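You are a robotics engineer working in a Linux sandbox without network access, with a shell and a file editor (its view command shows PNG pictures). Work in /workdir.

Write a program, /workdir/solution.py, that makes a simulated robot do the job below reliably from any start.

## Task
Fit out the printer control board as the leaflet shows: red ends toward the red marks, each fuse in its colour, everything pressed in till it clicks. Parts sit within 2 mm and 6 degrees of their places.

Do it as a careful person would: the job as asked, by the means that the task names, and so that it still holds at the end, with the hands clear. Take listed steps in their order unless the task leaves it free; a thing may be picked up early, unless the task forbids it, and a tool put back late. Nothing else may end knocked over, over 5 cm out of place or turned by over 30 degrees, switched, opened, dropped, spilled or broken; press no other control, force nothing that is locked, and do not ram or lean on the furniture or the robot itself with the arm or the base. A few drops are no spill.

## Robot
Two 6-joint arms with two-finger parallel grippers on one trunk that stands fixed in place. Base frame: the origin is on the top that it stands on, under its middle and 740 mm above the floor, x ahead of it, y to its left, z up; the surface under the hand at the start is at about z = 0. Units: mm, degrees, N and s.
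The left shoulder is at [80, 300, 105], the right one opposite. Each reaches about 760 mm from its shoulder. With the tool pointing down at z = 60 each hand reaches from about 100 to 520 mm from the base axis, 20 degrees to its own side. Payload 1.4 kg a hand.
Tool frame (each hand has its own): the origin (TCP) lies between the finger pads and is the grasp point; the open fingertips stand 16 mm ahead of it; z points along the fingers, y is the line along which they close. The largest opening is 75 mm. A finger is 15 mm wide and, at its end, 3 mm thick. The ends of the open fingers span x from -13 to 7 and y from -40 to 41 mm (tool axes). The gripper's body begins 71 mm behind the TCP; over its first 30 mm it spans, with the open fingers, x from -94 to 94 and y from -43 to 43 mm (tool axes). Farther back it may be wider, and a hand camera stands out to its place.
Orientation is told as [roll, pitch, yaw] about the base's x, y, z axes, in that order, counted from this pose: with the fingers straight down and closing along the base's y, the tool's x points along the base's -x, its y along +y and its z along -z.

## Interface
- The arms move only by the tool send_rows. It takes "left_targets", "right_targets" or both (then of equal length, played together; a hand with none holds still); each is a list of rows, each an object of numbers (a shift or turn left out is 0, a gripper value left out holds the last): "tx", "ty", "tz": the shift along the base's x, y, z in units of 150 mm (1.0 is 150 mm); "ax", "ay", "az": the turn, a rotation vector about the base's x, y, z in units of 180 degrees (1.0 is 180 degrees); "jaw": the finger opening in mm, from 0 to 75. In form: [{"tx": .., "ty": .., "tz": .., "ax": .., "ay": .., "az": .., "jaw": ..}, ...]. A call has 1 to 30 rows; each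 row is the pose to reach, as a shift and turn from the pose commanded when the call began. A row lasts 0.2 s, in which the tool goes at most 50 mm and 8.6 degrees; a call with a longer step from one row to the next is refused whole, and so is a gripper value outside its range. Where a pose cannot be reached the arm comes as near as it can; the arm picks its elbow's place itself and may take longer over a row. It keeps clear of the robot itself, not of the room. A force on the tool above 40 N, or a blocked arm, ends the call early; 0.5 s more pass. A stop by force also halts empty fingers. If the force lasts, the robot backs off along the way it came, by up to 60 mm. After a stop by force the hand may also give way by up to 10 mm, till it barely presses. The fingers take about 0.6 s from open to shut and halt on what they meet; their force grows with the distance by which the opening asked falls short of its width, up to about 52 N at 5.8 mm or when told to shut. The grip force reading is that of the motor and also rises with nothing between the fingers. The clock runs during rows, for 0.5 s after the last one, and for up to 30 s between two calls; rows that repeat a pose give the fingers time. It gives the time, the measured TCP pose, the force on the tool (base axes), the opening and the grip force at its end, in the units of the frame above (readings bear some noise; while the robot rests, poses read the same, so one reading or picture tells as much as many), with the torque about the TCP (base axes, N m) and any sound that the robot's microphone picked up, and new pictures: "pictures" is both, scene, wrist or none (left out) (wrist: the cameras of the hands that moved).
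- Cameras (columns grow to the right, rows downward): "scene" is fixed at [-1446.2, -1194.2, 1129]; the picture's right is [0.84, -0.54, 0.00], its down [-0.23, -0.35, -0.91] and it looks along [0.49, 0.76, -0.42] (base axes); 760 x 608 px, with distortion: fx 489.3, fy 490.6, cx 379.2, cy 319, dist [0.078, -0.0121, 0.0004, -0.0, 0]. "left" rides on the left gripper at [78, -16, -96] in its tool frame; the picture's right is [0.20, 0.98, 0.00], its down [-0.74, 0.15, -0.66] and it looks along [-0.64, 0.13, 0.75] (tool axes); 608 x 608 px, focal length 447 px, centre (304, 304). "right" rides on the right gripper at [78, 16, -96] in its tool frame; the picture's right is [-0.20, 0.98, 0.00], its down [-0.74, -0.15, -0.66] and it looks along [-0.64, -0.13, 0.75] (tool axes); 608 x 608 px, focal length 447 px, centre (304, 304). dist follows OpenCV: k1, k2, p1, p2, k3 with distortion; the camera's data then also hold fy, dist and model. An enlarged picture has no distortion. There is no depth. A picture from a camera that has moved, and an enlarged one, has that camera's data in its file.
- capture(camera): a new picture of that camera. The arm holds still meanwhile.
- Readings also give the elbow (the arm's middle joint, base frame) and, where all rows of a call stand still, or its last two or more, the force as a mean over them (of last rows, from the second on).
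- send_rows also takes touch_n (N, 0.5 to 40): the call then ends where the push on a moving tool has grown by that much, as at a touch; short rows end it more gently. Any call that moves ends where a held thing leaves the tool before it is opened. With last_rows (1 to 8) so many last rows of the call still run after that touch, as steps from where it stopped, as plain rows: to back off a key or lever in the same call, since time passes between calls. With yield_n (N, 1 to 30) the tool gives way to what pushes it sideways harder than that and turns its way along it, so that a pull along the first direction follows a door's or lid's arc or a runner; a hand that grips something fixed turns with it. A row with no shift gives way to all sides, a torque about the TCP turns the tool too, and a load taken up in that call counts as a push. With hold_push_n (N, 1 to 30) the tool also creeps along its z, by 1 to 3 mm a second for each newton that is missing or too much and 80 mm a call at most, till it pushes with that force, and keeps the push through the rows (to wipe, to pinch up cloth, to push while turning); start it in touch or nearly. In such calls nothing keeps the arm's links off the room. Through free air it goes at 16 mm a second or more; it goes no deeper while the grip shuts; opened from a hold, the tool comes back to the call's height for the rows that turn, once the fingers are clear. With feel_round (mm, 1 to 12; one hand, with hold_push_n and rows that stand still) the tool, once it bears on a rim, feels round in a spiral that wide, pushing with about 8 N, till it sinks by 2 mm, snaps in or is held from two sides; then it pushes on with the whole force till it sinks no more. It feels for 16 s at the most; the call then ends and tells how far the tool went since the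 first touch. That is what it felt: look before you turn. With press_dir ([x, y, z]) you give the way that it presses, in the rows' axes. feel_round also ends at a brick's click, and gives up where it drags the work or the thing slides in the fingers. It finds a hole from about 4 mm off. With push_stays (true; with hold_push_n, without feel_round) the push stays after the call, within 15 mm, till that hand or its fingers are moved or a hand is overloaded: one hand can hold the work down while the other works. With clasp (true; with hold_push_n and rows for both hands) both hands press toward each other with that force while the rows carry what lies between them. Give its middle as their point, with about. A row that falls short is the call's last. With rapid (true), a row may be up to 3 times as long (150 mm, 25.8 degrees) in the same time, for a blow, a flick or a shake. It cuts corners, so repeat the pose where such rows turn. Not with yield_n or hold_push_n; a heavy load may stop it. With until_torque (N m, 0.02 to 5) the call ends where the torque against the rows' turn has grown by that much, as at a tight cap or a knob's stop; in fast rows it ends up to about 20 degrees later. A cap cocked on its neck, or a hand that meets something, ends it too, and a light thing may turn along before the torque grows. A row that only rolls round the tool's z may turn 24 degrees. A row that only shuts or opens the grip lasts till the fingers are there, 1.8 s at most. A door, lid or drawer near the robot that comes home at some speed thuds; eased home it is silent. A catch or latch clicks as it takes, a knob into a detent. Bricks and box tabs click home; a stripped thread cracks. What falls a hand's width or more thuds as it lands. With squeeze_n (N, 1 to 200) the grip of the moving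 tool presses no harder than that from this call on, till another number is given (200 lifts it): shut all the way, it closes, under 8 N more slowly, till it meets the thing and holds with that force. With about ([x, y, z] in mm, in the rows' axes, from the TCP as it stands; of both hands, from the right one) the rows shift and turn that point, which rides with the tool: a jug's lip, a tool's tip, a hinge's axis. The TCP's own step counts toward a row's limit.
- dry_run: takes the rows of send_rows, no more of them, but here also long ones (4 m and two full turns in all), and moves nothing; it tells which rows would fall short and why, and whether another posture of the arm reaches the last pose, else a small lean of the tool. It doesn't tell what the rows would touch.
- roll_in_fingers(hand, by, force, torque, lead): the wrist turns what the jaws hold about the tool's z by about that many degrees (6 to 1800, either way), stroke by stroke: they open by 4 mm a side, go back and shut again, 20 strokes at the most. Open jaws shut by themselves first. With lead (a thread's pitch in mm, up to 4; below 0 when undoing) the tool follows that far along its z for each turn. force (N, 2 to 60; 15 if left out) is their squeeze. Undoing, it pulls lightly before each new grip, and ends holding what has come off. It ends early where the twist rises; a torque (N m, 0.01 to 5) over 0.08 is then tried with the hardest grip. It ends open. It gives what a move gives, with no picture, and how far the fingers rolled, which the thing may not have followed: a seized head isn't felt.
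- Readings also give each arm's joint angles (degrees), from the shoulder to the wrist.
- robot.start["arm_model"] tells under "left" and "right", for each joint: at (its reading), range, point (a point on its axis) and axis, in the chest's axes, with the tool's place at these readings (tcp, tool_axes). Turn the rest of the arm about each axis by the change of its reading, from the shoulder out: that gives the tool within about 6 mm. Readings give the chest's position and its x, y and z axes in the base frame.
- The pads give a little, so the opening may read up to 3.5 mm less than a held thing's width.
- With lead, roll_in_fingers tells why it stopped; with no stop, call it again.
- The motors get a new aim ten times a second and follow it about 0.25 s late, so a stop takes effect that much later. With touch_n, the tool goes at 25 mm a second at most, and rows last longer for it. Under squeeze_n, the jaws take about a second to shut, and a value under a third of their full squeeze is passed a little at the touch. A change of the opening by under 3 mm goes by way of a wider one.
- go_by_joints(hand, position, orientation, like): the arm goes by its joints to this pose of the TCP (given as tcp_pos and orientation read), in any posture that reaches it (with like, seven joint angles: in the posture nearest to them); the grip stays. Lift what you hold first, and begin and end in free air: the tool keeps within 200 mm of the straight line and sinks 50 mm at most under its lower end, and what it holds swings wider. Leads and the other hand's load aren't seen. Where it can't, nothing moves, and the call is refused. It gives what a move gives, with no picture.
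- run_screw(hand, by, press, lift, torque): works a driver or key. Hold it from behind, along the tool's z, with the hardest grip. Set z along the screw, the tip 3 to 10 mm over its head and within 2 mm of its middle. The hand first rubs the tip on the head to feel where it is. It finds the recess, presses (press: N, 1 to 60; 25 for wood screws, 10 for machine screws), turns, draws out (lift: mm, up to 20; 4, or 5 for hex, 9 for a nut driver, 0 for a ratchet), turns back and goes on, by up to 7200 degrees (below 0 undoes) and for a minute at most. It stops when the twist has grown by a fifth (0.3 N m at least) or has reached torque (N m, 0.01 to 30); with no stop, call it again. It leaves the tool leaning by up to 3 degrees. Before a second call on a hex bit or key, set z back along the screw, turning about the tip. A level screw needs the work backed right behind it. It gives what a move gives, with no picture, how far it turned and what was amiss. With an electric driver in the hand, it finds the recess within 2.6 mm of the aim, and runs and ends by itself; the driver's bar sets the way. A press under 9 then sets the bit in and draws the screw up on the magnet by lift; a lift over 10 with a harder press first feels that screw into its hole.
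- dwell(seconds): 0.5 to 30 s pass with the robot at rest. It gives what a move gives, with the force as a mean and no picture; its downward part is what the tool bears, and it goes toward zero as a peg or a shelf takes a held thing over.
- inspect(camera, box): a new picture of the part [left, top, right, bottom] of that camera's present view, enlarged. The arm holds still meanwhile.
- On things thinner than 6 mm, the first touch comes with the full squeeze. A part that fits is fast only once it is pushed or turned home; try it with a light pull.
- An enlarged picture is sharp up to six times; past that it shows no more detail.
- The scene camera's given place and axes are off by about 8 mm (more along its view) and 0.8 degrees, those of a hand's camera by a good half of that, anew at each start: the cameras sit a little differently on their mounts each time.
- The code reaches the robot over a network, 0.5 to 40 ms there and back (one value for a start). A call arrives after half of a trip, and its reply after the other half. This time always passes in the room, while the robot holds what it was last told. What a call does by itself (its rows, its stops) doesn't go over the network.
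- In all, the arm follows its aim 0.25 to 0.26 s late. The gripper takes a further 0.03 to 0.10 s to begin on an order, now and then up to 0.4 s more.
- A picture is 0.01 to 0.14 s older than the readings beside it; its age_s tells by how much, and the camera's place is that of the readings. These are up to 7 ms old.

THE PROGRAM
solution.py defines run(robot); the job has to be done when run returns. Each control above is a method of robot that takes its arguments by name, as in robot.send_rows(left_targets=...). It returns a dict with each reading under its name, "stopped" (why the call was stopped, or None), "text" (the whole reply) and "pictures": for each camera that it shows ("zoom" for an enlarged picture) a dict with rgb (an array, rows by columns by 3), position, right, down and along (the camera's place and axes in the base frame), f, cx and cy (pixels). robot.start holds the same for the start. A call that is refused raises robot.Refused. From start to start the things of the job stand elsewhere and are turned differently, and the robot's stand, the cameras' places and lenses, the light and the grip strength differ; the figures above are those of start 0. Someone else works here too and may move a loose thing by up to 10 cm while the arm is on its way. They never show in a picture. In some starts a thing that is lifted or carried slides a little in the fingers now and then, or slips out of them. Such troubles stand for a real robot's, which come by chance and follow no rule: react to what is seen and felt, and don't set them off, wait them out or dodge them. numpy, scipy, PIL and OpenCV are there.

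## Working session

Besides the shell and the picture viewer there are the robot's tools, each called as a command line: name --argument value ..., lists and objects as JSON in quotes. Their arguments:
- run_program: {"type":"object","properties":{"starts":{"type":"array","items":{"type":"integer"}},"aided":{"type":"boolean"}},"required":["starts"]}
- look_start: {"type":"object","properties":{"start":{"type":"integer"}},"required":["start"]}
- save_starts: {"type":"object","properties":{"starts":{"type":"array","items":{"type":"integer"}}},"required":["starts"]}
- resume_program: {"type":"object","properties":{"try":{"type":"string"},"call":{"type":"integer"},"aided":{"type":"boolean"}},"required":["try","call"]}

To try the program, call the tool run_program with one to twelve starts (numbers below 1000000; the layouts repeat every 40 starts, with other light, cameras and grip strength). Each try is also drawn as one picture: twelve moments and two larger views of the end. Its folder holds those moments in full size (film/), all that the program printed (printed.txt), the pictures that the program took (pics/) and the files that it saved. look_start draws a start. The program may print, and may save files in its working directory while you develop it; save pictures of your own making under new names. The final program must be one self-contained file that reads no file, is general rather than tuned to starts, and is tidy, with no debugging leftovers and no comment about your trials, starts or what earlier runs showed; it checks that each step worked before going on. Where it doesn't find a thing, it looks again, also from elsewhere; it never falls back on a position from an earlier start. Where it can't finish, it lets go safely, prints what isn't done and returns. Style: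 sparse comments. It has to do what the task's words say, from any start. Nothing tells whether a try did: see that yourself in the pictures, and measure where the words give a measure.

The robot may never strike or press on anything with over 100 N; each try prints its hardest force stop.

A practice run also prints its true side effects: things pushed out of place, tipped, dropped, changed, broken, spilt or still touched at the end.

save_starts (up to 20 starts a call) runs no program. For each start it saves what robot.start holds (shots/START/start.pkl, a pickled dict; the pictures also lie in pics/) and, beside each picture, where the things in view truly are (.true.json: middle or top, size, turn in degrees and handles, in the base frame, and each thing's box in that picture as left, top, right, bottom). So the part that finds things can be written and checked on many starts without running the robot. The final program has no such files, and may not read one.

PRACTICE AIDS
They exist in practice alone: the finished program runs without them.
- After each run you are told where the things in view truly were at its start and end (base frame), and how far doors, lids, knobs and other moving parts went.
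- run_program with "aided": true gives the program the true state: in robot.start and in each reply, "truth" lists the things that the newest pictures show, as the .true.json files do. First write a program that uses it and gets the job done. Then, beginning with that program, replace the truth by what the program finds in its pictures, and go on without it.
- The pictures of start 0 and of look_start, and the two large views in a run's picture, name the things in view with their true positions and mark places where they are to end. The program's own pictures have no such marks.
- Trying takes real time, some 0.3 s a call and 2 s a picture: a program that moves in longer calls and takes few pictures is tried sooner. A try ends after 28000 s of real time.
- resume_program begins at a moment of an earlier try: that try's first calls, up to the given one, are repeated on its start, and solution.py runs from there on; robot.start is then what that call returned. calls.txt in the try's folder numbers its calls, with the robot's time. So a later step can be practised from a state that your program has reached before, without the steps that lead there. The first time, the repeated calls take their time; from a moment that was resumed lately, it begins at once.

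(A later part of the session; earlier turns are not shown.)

View /tmp/m.png

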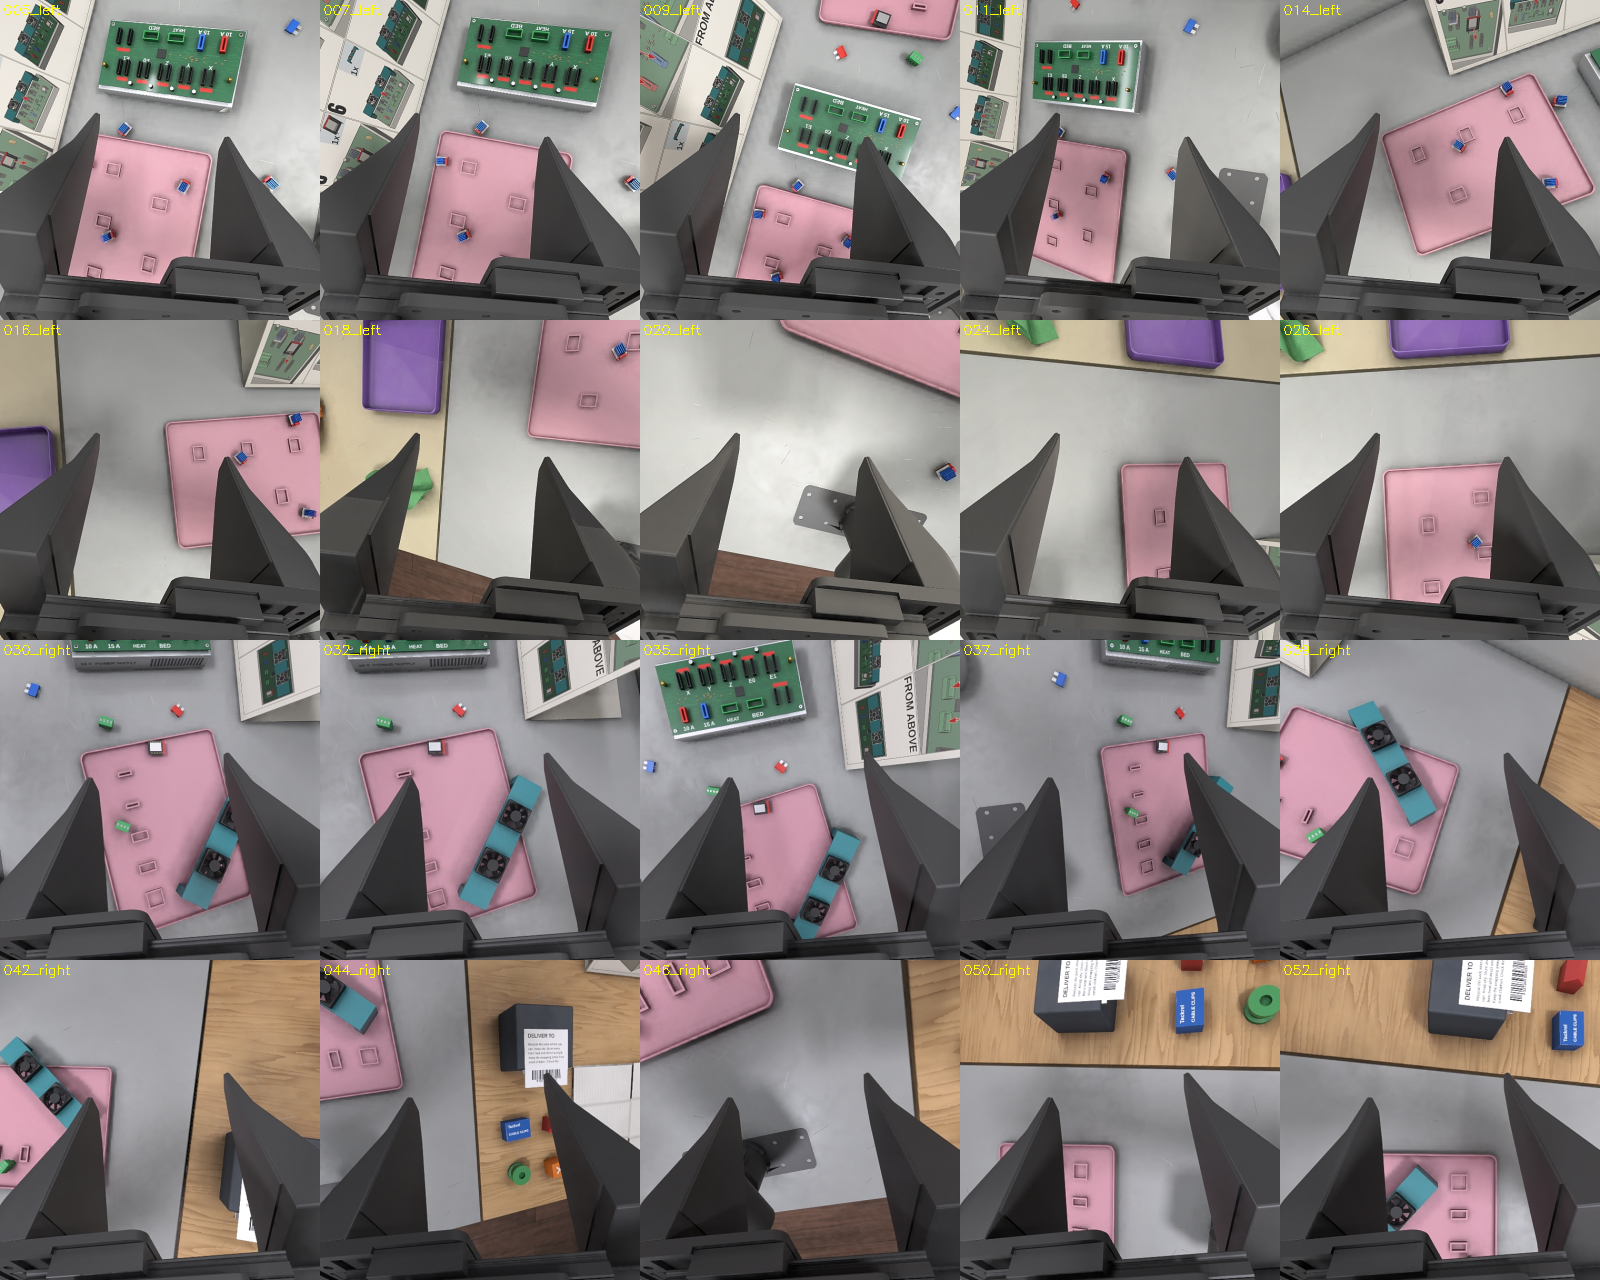

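run_program --starts '[1,2,3,4,5,6,7,8,9,10,11,12]' --aided true

```text
start 1: the program ran to its end; ended at 63 s after 46 calls; force stops 0; side effects: none; picture: runs/023_start1/film.png
truly, at the start (base frame, mm): control board middle [380.0, 180.0, 25.0], turned -16.0 degrees; stepper driver middle [208.0, 345.0, 11.0], turned -66.0 degrees; stepper driver middle [258.0, 324.0, 17.0], turned -179.0 degrees; stepper driver middle [487.0, 425.0, 11.0], turned -137.0 degrees; red fuse middle [340.0, -238.0, 8.0], turned 83.0 degrees; blue fuse middle [171.0, -68.0, 2.0], turned -98.0 degrees; terminal block middle [346.0, -329.0, 12.0], turned 175.0 degrees; terminal block middle [333.0, 30.0, 12.0], turned -127.0 degrees; fan bridge middle [418.0, -247.0, 25.0], turned -91.0 degrees; fuse tray middle [350.0, -140.0, 7.0], turned -90.0 degrees; driver tray middle [348.0, 455.0, 7.0], turned -90.0 degrees; control board leaflet middle [618.0, 160.0, 133.0], turned -90.0 degrees; label feeder middle [319.0, -560.0, 38.0], turned -90.0 degrees; shipping label middle [286.0, -560.0, 75.0], turned -90.0 degrees; cable clip packet middle [148.0, -525.0, 13.0], turned -86.0 degrees; printed house middle [148.0, -620.0, 20.0], turned -96.0 degrees
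truly, at the end (base frame, mm): control board middle [380.0, 180.0, 25.0], turned -16.0 degrees; stepper driver middle [353.0, 555.0, 17.0], turned -34.0 degrees; stepper driver middle [208.0, 345.0, 11.0], turned -66.0 degrees; stepper driver middle [258.0, 324.0, 17.0], turned -179.0 degrees; stepper driver middle [487.0, 425.0, 11.0], turned -137.0 degrees; terminal block middle [346.0, -329.0, 12.0], turned 175.0 degrees; terminal block middle [333.0, 30.0, 12.0], turned -127.0 degrees; fan bridge middle [418.0, -247.0, 25.0], turned -91.0 degrees; shipping label middle [286.0, -560.0, 75.0], turned -90.0 degrees; cable clip packet middle [148.0, -525.0, 13.0], turned -86.0 degrees; driver tray middle [348.0, 455.0, 7.0], turned -90.0 degrees; label feeder middle [319.0, -560.0, 38.0], turned -90.0 degrees; printed pulley middle [48.0, -530.0, 13.0], turned -90.0 degrees; printed house middle [148.0, -620.0, 20.0], turned -96.0 degrees; printed cube middle [48.0, -620.0, 18.0], turned -82.0 degrees; fuse tray middle [350.0, -140.0, 7.0], turned -90.0 degrees
truly, parts that move: white carton left top flap turns from 90 (shut) to 0 (open) degrees: 0 at the start, 0 to 0 on the way, 0 at the end

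start 2: the program ran to its end; ended at 62 s after 46 calls; force stops 0; side effects: none; picture: runs/023_start2/film.png
truly, at the start (base frame, mm): control board middle [344.0, 47.0, 25.0], turned 5.0 degrees; stepper driver middle [508.0, 344.0, 11.0], turned 94.0 degrees; stepper driver middle [505.0, 261.0, 11.0], turned -174.0 degrees; wireless module middle [126.0, -158.0, 7.0], turned 21.0 degrees; fan bridge middle [265.0, -442.0, 25.0], turned 65.0 degrees; fuse tray middle [295.0, -268.0, 7.0], turned -88.0 degrees; driver tray middle [253.0, 344.0, 7.0], turned -99.0 degrees; control board leaflet middle [572.0, -15.0, 133.0], turned -91.0 degrees; label feeder middle [269.0, -710.0, 38.0], turned -90.0 degrees; shipping label middle [236.0, -710.0, 75.0], turned -90.0 degrees
truly, at the end (base frame, mm): control board middle [344.0, 47.0, 25.0], turned 5.0 degrees; stepper driver middle [356.0, 453.0, 17.0], turned 180.0 degrees; wireless module middle [126.0, -158.0, 7.0], turned 21.0 degrees; fan bridge middle [265.0, -442.0, 25.0], turned 65.0 degrees; driver tray middle [253.0, 344.0, 7.0], turned -99.0 degrees; fuse tray middle [295.0, -268.0, 7.0], turned -88.0 degrees; shipping label middle [236.0, -710.0, 75.0], turned -90.0 degrees; label feeder middle [269.0, -710.0, 38.0], turned -90.0 degrees; cable clip packet middle [98.0, -675.0, 13.0], turned -86.0 degrees; cloth tray middle [338.0, 725.0, 13.0], turned -90.0 degrees; printed pulley middle [-2.0, -680.0, 13.0], turned -90.0 degrees; green wiping cloth middle [56.0, 732.0, 23.0], its own corners [[17.0, 837.0, 2.0], [21.0, 749.0, 1.0], [121.0, 653.0, 1.0], [28.0, 778.0, 24.0]], 18% lying open; printed house middle [98.0, -770.0, 20.0], turned -96.0 degrees

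start 3: the program ran to its end; ended at 62 s after 46 calls; force stops 0; side effects: none; picture: runs/023_start3/film.png
truly, at the start (base frame, mm): control board middle [244.0, -56.0, 25.0], turned -35.0 degrees; stepper driver middle [424.0, 357.0, 17.0], turned 97.0 degrees; stepper driver middle [345.0, 354.0, 17.0], turned -91.0 degrees; stepper driver middle [312.0, 216.0, 17.0], turned 1.0 degrees; stepper driver middle [289.0, 273.0, 17.0], turned 25.0 degrees; stepper driver middle [430.0, -17.0, 11.0], turned -45.0 degrees; red fuse middle [394.0, -247.0, 8.0], turned -2.0 degrees; blue fuse middle [486.0, -24.0, 2.0], turned -137.0 degrees; terminal block middle [399.0, -112.0, 12.0], turned 109.0 degrees; terminal block middle [402.0, -168.0, 12.0], turned -139.0 degrees; wireless module middle [165.0, -302.0, 7.0], turned 9.0 degrees; fan bridge middle [389.0, -478.0, 25.0], turned -114.0 degrees; driver tray middle [364.0, 225.0, 7.0], turned -91.0 degrees; fuse tray middle [365.0, -376.0, 7.0], turned -95.0 degrees; control board leaflet middle [616.0, -22.0, 133.0], turned -91.0 degrees; cloth tray middle [388.0, 675.0, 13.0], turned -90.0 degrees
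truly, at the end (base frame, mm): control board middle [244.0, -56.0, 25.0], turned -35.0 degrees; stepper driver middle [424.0, 357.0, 17.0], turned 97.0 degrees; stepper driver middle [345.0, 354.0, 17.0], turned -91.0 degrees; stepper driver middle [312.0, 216.0, 17.0], turned 1.0 degrees; stepper driver middle [289.0, 273.0, 17.0], turned 25.0 degrees; stepper driver middle [430.0, -17.0, 11.0], turned -45.0 degrees; red fuse middle [394.0, -247.0, 8.0], turned -2.0 degrees; blue fuse middle [486.0, -24.0, 2.0], turned -137.0 degrees; terminal block middle [399.0, -112.0, 12.0], turned 109.0 degrees; terminal block middle [402.0, -168.0, 12.0], turned -139.0 degrees; wireless module middle [165.0, -302.0, 7.0], turned 9.0 degrees; fan bridge middle [389.0, -478.0, 25.0], turned -114.0 degrees; fuse tray middle [365.0, -376.0, 7.0], turned -95.0 degrees; driver tray middle [364.0, 225.0, 7.0], turned -91.0 degrees; green wiping cloth middle [106.0, 682.0, 23.0], its own corners [[67.0, 787.0, 2.0], [71.0, 699.0, 1.0], [171.0, 603.0, 1.0], [78.0, 728.0, 24.0]], 18% lying open; cloth tray middle [388.0, 675.0, 13.0], turned -90.0 degrees

start 4: the program ran to its end; ended at 62 s after 46 calls; force stops 0; side effects: none; picture: runs/023_start4/film.png
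truly, at the start (base frame, mm): control board middle [283.0, 160.0, 25.0], turned -14.0 degrees; stepper driver middle [442.0, 370.0, 17.0], turned 88.0 degrees; stepper driver middle [433.0, 268.0, 11.0], turned -110.0 degrees; stepper driver middle [459.0, 197.0, 11.0], turned -102.0 degrees; stepper driver middle [353.0, 544.0, 17.0], turned -138.0 degrees; stepper driver middle [614.0, 422.0, 11.0], turned -130.0 degrees; terminal block middle [363.0, 28.0, 12.0], turned -104.0 degrees; terminal block middle [301.0, -207.0, 18.0], turned 12.0 degrees; wireless module middle [186.0, -84.0, 11.0], turned -111.0 degrees; fan bridge middle [364.0, -172.0, 28.0], turned -91.0 degrees; fuse tray middle [314.0, -171.0, 7.0], turned -91.0 degrees; driver tray middle [348.0, 455.0, 7.0], turned -90.0 degrees; control board leaflet middle [624.0, 172.0, 133.0], turned -89.0 degrees; label feeder middle [319.0, -560.0, 38.0], turned -90.0 degrees; shipping label middle [286.0, -560.0, 75.0], turned -90.0 degrees; cable clip packet middle [148.0, -525.0, 13.0], turned -86.0 degrees
truly, at the end (base frame, mm): control board middle [283.0, 160.0, 25.0], turned -14.0 degrees; stepper driver middle [442.0, 370.0, 17.0], turned 88.0 degrees; stepper driver middle [433.0, 268.0, 11.0], turned -110.0 degrees; stepper driver middle [459.0, 197.0, 11.0], turned -102.0 degrees; stepper driver middle [353.0, 544.0, 17.0], turned -138.0 degrees; terminal block middle [301.0, -207.0, 18.0], turned 12.0 degrees; wireless module middle [186.0, -84.0, 11.0], turned -111.0 degrees; fan bridge middle [364.0, -172.0, 28.0], turned -91.0 degrees; shipping label middle [286.0, -560.0, 75.0], turned -90.0 degrees; driver tray middle [348.0, 455.0, 7.0], turned -90.0 degrees; cable clip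 packet middle [148.0, -525.0, 13.0], turned -86.0 degrees; label feeder middle [319.0, -560.0, 38.0], turned -90.0 degrees; printed pulley middle [48.0, -530.0, 13.0], turned -90.0 degrees; printed house middle [148.0, -620.0, 20.0], turned -96.0 degrees; fuse tray middle [314.0, -171.0, 7.0], turned -91.0 degrees; printed cube middle [48.0, -620.0, 18.0], turned -82.0 degrees
truly, parts that move: white carton left top flap turns from 90 (shut) to 0 (open) degrees: 0 at the start, 0 to 0 on the way, 0 at the end

start 5: the program ran to its end; ended at 63 s after 46 calls; force stops 0; side effects: none; picture: runs/023_start5/film.png
truly, at the start (base frame, mm): control board middle [259.0, 42.0, 25.0], turned -31.0 degrees; stepper driver middle [354.0, 338.0, 17.0], turned -117.0 degrees; terminal block middle [327.0, -105.0, 18.0], turned 48.0 degrees; wireless module middle [435.0, -164.0, 13.0], turned 148.0 degrees; fan bridge middle [378.0, -361.0, 25.0], turned 80.0 degrees; driver tray middle [348.0, 355.0, 7.0], turned -90.0 degrees; fuse tray middle [348.0, -235.0, 7.0], turned -90.0 degrees; control board leaflet middle [630.0, 162.0, 133.0], turned -90.0 degrees; label feeder middle [319.0, -660.0, 38.0], turned -90.0 degrees; shipping label middle [286.0, -660.0, 75.0], turned -90.0 degrees; cable clip packet middle [148.0, -625.0, 13.0], turned -86.0 degrees
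truly, at the end (base frame, mm): control board middle [259.0, 42.0, 25.0], turned -31.0 degrees; stepper driver middle [354.0, 338.0, 17.0], turned -117.0 degrees; stepper driver middle [412.0, 543.0, 11.0], turned 0.0 degrees; terminal block middle [327.0, -105.0, 18.0], turned 48.0 degrees; fan bridge middle [378.0, -361.0, 25.0], turned 80.0 degrees; driver tray middle [348.0, 355.0, 7.0], turned -90.0 degrees; fuse tray middle [348.0, -235.0, 7.0], turned -90.0 degrees; shipping label middle [286.0, -660.0, 75.0], turned -90.0 degrees; cable clip packet middle [148.0, -625.0, 13.0], turned -86.0 degrees; label feeder middle [319.0, -660.0, 38.0], turned -90.0 degrees; printed pulley middle [48.0, -630.0, 13.0], turned -90.0 degrees; printed house middle [148.0, -720.0, 20.0], turned -96.0 degrees; printed cube middle [48.0, -720.0, 18.0], turned -82.0 degrees

start 6: the program ran to its end; ended at 63 s after 46 calls; force stops 0; side effects: none; picture: runs/023_start6/film.png
truly, at the start (base frame, mm): control board middle [239.0, 141.0, 25.0], turned -174.0 degrees; stepper driver middle [554.0, 564.0, 11.0], turned 36.0 degrees; blue fuse middle [359.0, -266.0, 8.0], turned -150.0 degrees; terminal block middle [261.0, -11.0, 18.0], turned 0.0 degrees; terminal block middle [111.0, -123.0, 12.0], turned -121.0 degrees; wireless module middle [378.0, -346.0, 7.0], turned -140.0 degrees; fan bridge middle [447.0, 144.0, 22.0], turned 87.0 degrees; driver tray middle [348.0, 455.0, 7.0], turned -90.0 degrees; fuse tray middle [348.0, -135.0, 7.0], turned -90.0 degrees; control board leaflet middle [629.0, 179.0, 133.0], turned -92.0 degrees; label feeder middle [319.0, -560.0, 38.0], turned -90.0 degrees; shipping label middle [286.0, -560.0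, 75.0], turned -90.0 degrees; cable clip packet middle [148.0, -525.0, 13.0], turned -86.0 degrees; printed house middle [148.0, -620.0, 20.0], turned -96.0 degrees; printed pulley middle [48.0, -530.0, 13.0], turned -90.0 degrees
truly, at the end (base frame, mm): control board middle [239.0, 141.0, 25.0], turned -174.0 degrees; stepper driver middle [232.0, 275.0, 11.0], turned -70.0 degrees; stepper driver middle [255.0, 492.0, 17.0], turned -123.0 degrees; stepper driver middle [304.0, 640.0, 11.0], turned -64.0 degrees; stepper driver middle [180.0, 476.0, 11.0], turned 104.0 degrees; stepper driver middle [554.0, 564.0, 11.0], turned 36.0 degrees; terminal block middle [261.0, -11.0, 18.0], turned 0.0 degrees; terminal block middle [111.0, -123.0, 12.0], turned -121.0 degrees; wireless module middle [378.0, -346.0, 7.0], turned -140.0 degrees; fan bridge middle [447.0, 144.0, 22.0], turned 87.0 degrees; shipping label middle [286.0, -560.0, 75.0], turned -90.0 degrees; cable clip packet middle [148.0, -525.0, 13.0], turned -86.0 degrees; driver tray middle [348.0, 455.0, 7.0], turned -90.0 degrees; label feeder middle [319.0, -560.0, 38.0], turned -90.0 degrees; printed pulley middle [48.0, -530.0, 13.0], turned -90.0 degrees; printed house middle [148.0, -620.0, 20.0], turned -96.0 degrees
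truly, parts that move: white carton left top flap turns from 90 (shut) to 0 (open) degrees: 0 at the start, 0 to 0 on the way, 0 at the end; white carton left wall turns from 90 (shut) to 0 (open) degrees: 2 at the start, 2 to 2 on the way, 2 at the end

start 7: the program ran to its end; ended at 63 s after 46 calls; force stops 0; side effects: none; picture: runs/023_start7/film.png
truly, at the start (base frame, mm): control board middle [254.0, -161.0, 25.0], turned -156.0 degrees; stepper driver middle [413.0, 121.0, 17.0], turned -178.0 degrees; stepper driver middle [265.0, 174.0, 17.0], turned -174.0 degrees; stepper driver middle [430.0, 210.0, 17.0], turned 113.0 degrees; stepper driver middle [176.0, 14.0, 11.0], turned 139.0 degrees; stepper driver middle [254.0, 65.0, 17.0], turned -158.0 degrees; red fuse middle [470.0, -118.0, 2.0], turned -100.0 degrees; blue fuse middle [344.0, -305.0, 2.0], turned -93.0 degrees; terminal block middle [437.0, -164.0, 12.0], turned 19.0 degrees; terminal block middle [476.0, -255.0, 12.0], turned 57.0 degrees; wireless module middle [323.0, -562.0, 13.0], turned 47.0 degrees; fan bridge middle [235.0, -438.0, 25.0], turned -178.0 degrees; driver tray middle [348.0, 155.0, 7.0], turned -90.0 degrees; fuse tray middle [337.0, -460.0, 7.0], turned -89.0 degrees; control board leaflet middle [607.0, -216.0, 133.0], turned -88.0 degrees; cloth tray middle [388.0, 575.0, 13.0], turned -90.0 degrees
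truly, at the end (base frame, mm): control board middle [254.0, -161.0, 25.0], turned -156.0 degrees; stepper driver middle [413.0, 121.0, 17.0], turned -178.0 degrees; stepper driver middle [265.0, 174.0, 17.0], turned -174.0 degrees; stepper driver middle [430.0, 210.0, 17.0], turned 113.0 degrees; stepper driver middle [176.0, 14.0, 11.0], turned 139.0 degrees; stepper driver middle [254.0, 65.0, 17.0], turned -158.0 degrees; red fuse middle [470.0, -118.0, 2.0], turned -100.0 degrees; blue fuse middle [344.0, -305.0, 2.0], turned -93.0 degrees; terminal block middle [437.0, -164.0, 12.0], turned 19.0 degrees; terminal block middle [476.0, -255.0, 12.0], turned 57.0 degrees; wireless module middle [323.0, -562.0, 13.0], turned 47.0 degrees; fan bridge middle [235.0, -438.0, 25.0], turned -178.0 degrees; fuse tray middle [337.0, -460.0, 7.0], turned -89.0 degrees; green wiping cloth middle [106.0, 582.0, 23.0], its own corners [[67.0, 687.0, 2.0], [71.0, 599.0, 1.0], [171.0, 503.0, 1.0], [78.0, 628.0, 24.0]], 18% lying open; cloth tray middle [388.0, 575.0, 13.0], turned -90.0 degrees; driver tray middle [348.0, 155.0, 7.0], turned -90.0 degrees

start 8: the program ran to its end; ended at 63 s after 46 calls; force stops 0; side effects: none; picture: runs/023_start8/film.png
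truly, at the start (base frame, mm): control board middle [311.0, -57.0, 25.0], turned -89.0 degrees; stepper driver middle [434.0, 351.0, 17.0], turned -164.0 degrees; terminal block middle [208.0, -88.0, 12.0], turned 113.0 degrees; terminal block middle [487.0, -45.0, 12.0], turned 151.0 degrees; wireless module middle [533.0, -339.0, 7.0], turned 62.0 degrees; fan bridge middle [344.0, -373.0, 28.0], turned -106.0 degrees; driver tray middle [341.0, 262.0, 7.0], turned -92.0 degrees; fuse tray middle [296.0, -359.0, 7.0], turned -106.0 degrees; control board leaflet middle [623.0, -76.0, 133.0], turned -91.0 degrees; cloth tray middle [388.0, 675.0, 13.0], turned -90.0 degrees
truly, at the end (base frame, mm): control board middle [311.0, -57.0, 25.0], turned -89.0 degrees; stepper driver middle [252.0, 318.0, 17.0], turned -43.0 degrees; terminal block middle [208.0, -88.0, 12.0], turned 113.0 degrees; wireless module middle [533.0, -339.0, 7.0], turned 62.0 degrees; fan bridge middle [344.0, -373.0, 28.0], turned -106.0 degrees; fuse tray middle [296.0, -359.0, 7.0], turned -106.0 degrees; driver tray middle [341.0, 262.0, 7.0], turned -92.0 degrees; green wiping cloth middle [106.0, 682.0, 23.0], its own corners [[67.0, 787.0, 2.0], [71.0, 699.0, 1.0], [171.0, 603.0, 1.0], [78.0, 728.0, 24.0]], 18% lying open; cloth tray middle [388.0, 675.0, 13.0], turned -90.0 degrees; shipping label middle [286.0, -760.0, 75.0], turned -90.0 degrees; cable clip packet middle [148.0, -725.0, 13.0], turned -86.0 degrees; label feeder middle [319.0, -760.0, 38.0], turned -90.0 degrees; printed pulley middle [48.0, -730.0, 13.0], turned -90.0 degrees

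start 9: the program ran to its end; ended at 62 s after 46 calls; force stops 0; side effects: none; picture: runs/023_start9/film.png
truly, at the start (base frame, mm): control board middle [303.0, -39.0, 25.0], turned 70.0 degrees; stepper driver middle [445.0, 75.0, 11.0], turned -176.0 degrees; stepper driver middle [245.0, 295.0, 8.0], turned -179.0 degrees; stepper driver middle [372.0, 170.0, 17.0], turned 29.0 degrees; stepper driver middle [459.0, 208.0, 18.0], turned 87.0 degrees; stepper driver middle [471.0, 8.0, 11.0], turned 87.0 degrees; red fuse middle [471.0, -105.0, 2.0], turned -50.0 degrees; blue fuse middle [420.0, 5.0, 2.0], turned -86.0 degrees; terminal block middle [228.0, -187.0, 12.0], turned -151.0 degrees; terminal block middle [163.0, -243.0, 12.0], turned 60.0 degrees; wireless module middle [89.0, -453.0, 7.0], turned 121.0 degrees; fan bridge middle [434.0, -430.0, 25.0], turned 121.0 degrees; driver tray middle [362.0, 270.0, 7.0], turned -90.0 degrees; fuse tray middle [366.0, -350.0, 7.0], turned -88.0 degrees; control board leaflet middle [621.0, -22.0, 133.0], turned -90.0 degrees; cloth tray middle [388.0, 675.0, 13.0], turned -90.0 degrees
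truly, at the end (base frame, mm): control board middle [303.0, -39.0, 25.0], turned 70.0 degrees; stepper driver middle [445.0, 75.0, 11.0], turned -176.0 degrees; stepper driver middle [245.0, 295.0, 8.0], turned -179.0 degrees; stepper driver middle [372.0, 170.0, 17.0], turned 29.0 degrees; stepper driver middle [459.0, 208.0, 18.0], turned 87.0 degrees; stepper driver middle [471.0, 8.0, 11.0], turned 87.0 degrees; red fuse middle [471.0, -105.0, 2.0], turned -50.0 degrees; blue fuse middle [420.0, 5.0, 2.0], turned -86.0 degrees; terminal block middle [228.0, -187.0, 12.0], turned -151.0 degrees; terminal block middle [163.0, -243.0, 12.0], turned 60.0 degrees; fan bridge middle [434.0, -430.0, 25.0], turned 121.0 degrees; fuse tray middle [366.0, -350.0, 7.0], turned -88.0 degrees; driver tray middle [362.0, 270.0, 7.0], turned -90.0 degrees; green wiping cloth middle [106.0, 682.0, 23.0], its own corners [[67.0, 787.0, 2.0], [71.0, 699.0, 1.0], [171.0, 603.0, 1.0], [78.0, 728.0, 24.0]], 18% lying open; cloth tray middle [388.0, 675.0, 13.0], turned -90.0 degrees; shipping label middle [286.0, -760.0, 75.0], turned -90.0 degrees

start 10: the program ran to its end; ended at 63 s after 46 calls; force stops 0; side effects: none; picture: runs/023_start10/film.png
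truly, at the start (base frame, mm): control board middle [332.0, 147.0, 25.0], turned -100.0 degrees; red fuse middle [441.0, 231.0, 2.0], turned 35.0 degrees; terminal block middle [330.0, -83.0, 18.0], turned 72.0 degrees; wireless module middle [201.0, -160.0, 7.0], turned 50.0 degrees; fan bridge middle [432.0, -165.0, 28.0], turned -98.0 degrees; driver tray middle [338.0, 439.0, 7.0], turned -83.0 degrees; fuse tray middle [358.0, -138.0, 7.0], turned -93.0 degrees; control board leaflet middle [620.0, 161.0, 133.0], turned -90.0 degrees; label feeder middle [319.0, -560.0, 38.0], turned -90.0 degrees; shipping label middle [286.0, -560.0, 75.0], turned -90.0 degrees; cable clip packet middle [148.0, -525.0, 13.0], turned -86.0 degrees; printed house middle [148.0, -620.0, 20.0], turned -96.0 degrees; printed pulley middle [48.0, -530.0, 13.0], turned -90.0 degrees
truly, at the end (base frame, mm): control board middle [332.0, 147.0, 25.0], turned -100.0 degrees; stepper driver middle [276.0, 386.0, 17.0], turned -133.0 degrees; stepper driver middle [288.0, 609.0, 11.0], turned 92.0 degrees; stepper driver middle [275.0, 432.0, 17.0], turned 130.0 degrees; stepper driver middle [299.0, 512.0, 17.0], turned 13.0 degrees; stepper driver middle [299.0, 318.0, 17.0], turned 150.0 degrees; wireless module middle [201.0, -160.0, 7.0], turned 50.0 degrees; fan bridge middle [432.0, -165.0, 28.0], turned -98.0 degrees; shipping label middle [286.0, -560.0, 75.0], turned -90.0 degrees; driver tray middle [338.0, 439.0, 7.0], turned -83.0 degrees; cable clip packet middle [148.0, -525.0, 13.0], turned -86.0 degrees; label feeder middle [319.0, -560.0, 38.0], turned -90.0 degrees; printed pulley middle [48.0, -530.0, 13.0], turned -90.0 degrees; printed house middle [148.0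, -620.0, 20.0], turned -96.0 degrees; printed cube middle [48.0, -620.0, 18.0], turned -82.0 degrees; fuse tray middle [358.0, -138.0, 7.0], turned -93.0 degrees
truly, parts that move: white carton left top flap turns from 90 (shut) to 0 (open) degrees: 0 at the start, 0 to 0 on the way, 0 at the end; white carton left wall turns from 90 (shut) to 0 (open) degrees: 2 at the start, 2 to 2 on the way, 2 at the end; white carton front top flap turns from 90 (shut) to 0 (open) degrees: 0 at the start, 0 to 0 on the way, 0 at the end

start 11: the program ran to its end; ended at 62 s after 46 calls; force stops 0; side effects: none; picture: runs/023_start11/film.png
truly, at the start (base frame, mm): control board middle [214.0, 51.0, 25.0], turned -92.0 degrees; stepper driver middle [556.0, 411.0, 11.0], turned 61.0 degrees; stepper driver middle [429.0, 43.0, 11.0], turned 96.0 degrees; stepper driver middle [543.0, 350.0, 11.0], turned -133.0 degrees; stepper driver middle [345.0, 216.0, 17.0], turned 18.0 degrees; red fuse middle [360.0, 96.0, 2.0], turned -179.0 degrees; blue fuse middle [121.0, -176.0, 2.0], turned -50.0 degrees; terminal block middle [488.0, -70.0, 12.0], turned 51.0 degrees; terminal block middle [330.0, -133.0, 18.0], turned -105.0 degrees; wireless module middle [432.0, -40.0, 7.0], turned 50.0 degrees; fan bridge middle [447.0, -298.0, 25.0], turned -23.0 degrees; fuse tray middle [348.0, -235.0, 7.0], turned -90.0 degrees; driver tray middle [329.0, 340.0, 7.0], turned -86.0 degrees; control board leaflet middle [626.0, 98.0, 133.0], turned -88.0 degrees; label feeder middle [319.0, -660.0, 38.0], turned -90.0 degrees; shipping label middle [286.0, -660.0, 75.0], turned -90.0 degrees
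truly, at the end (base frame, mm): control board middle [214.0, 51.0, 25.0], turned -92.0 degrees; stepper driver middle [431.0, 543.0, 11.0], turned 107.0 degrees; stepper driver middle [556.0, 411.0, 11.0], turned 61.0 degrees; stepper driver middle [429.0, 43.0, 11.0], turned 96.0 degrees; stepper driver middle [543.0, 350.0, 11.0], turned -133.0 degrees; stepper driver middle [345.0, 216.0, 17.0], turned 18.0 degrees; red fuse middle [360.0, 96.0, 2.0], turned -179.0 degrees; blue fuse middle [121.0, -176.0, 2.0], turned -50.0 degrees; terminal block middle [488.0, -70.0, 12.0], turned 51.0 degrees; terminal block middle [330.0, -133.0, 18.0], turned -105.0 degrees; wireless module middle [432.0, -40.0, 7.0], turned 50.0 degrees; fan bridge middle [447.0, -298.0, 25.0], turned -23.0 degrees; driver tray middle [329.0, 340.0, 7.0], turned -86.0 degrees; fuse tray middle [348.0, -235.0, 7.0], turned -90.0 degrees; shipping label middle [286.0, -660.0, 75.0], turned -90.0 degrees; label feeder middle [319.0, -660.0, 38.0], turned -90.0 degrees

start 12: the program ran to its end; ended at 62 s after 46 calls; force stops 0; side effects: none; picture: runs/023_start12/film.png
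truly, at the start (base frame, mm): control board middle [241.0, -19.0, 25.0], turned -24.0 degrees; stepper driver middle [292.0, 386.0, 17.0], turned 139.0 degrees; stepper driver middle [364.0, 197.0, 17.0], turned -117.0 degrees; stepper driver middle [299.0, 117.0, 11.0], turned 163.0 degrees; stepper driver middle [502.0, 344.0, 11.0], turned 49.0 degrees; stepper driver middle [326.0, 347.0, 17.0], turned -64.0 degrees; red fuse middle [348.0, -236.0, 8.0], turned -21.0 degrees; blue fuse middle [426.0, -280.0, 2.0], turned 59.0 degrees; terminal block middle [225.0, -311.0, 18.0], turned 41.0 degrees; terminal block middle [106.0, -478.0, 12.0], turned 95.0 degrees; wireless module middle [339.0, -280.0, 13.0], turned 42.0 degrees; fan bridge middle [380.0, -383.0, 25.0], turned -25.0 degrees; fuse tray middle [298.0, -285.0, 7.0], turned -90.0 degrees; driver tray middle [278.0, 306.0, 7.0], turned -94.0 degrees; control board leaflet middle [527.0, -27.0, 133.0], turned -91.0 degrees; label feeder middle [269.0, -710.0, 38.0], turned -90.0 degrees
truly, at the end (base frame, mm): control board middle [241.0, -19.0, 25.0], turned -24.0 degrees; stepper driver middle [292.0, 386.0, 17.0], turned 139.0 degrees; stepper driver middle [364.0, 197.0, 17.0], turned -117.0 degrees; stepper driver middle [299.0, 117.0, 11.0], turned 163.0 degrees; stepper driver middle [502.0, 344.0, 11.0], turned 49.0 degrees; stepper driver middle [326.0, 347.0, 17.0], turned -64.0 degrees; red fuse middle [348.0, -236.0, 8.0], turned -21.0 degrees; blue fuse middle [426.0, -280.0, 2.0], turned 59.0 degrees; terminal block middle [225.0, -311.0, 18.0], turned 41.0 degrees; wireless module middle [339.0, -280.0, 13.0], turned 42.0 degrees; fan bridge middle [380.0, -383.0, 25.0],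 turned -25.0 degrees; driver tray middle [278.0, 306.0, 7.0], turned -94.0 degrees; fuse tray middle [298.0, -285.0, 7.0], turned -90.0 degrees; shipping label middle [236.0, -710.0, 75.0], turned -90.0 degrees; label feeder middle [269.0, -710.0, 38.0], turned -90.0 degrees; cable clip packet middle [98.0, -675.0, 13.0], turned -86.0 degrees
```

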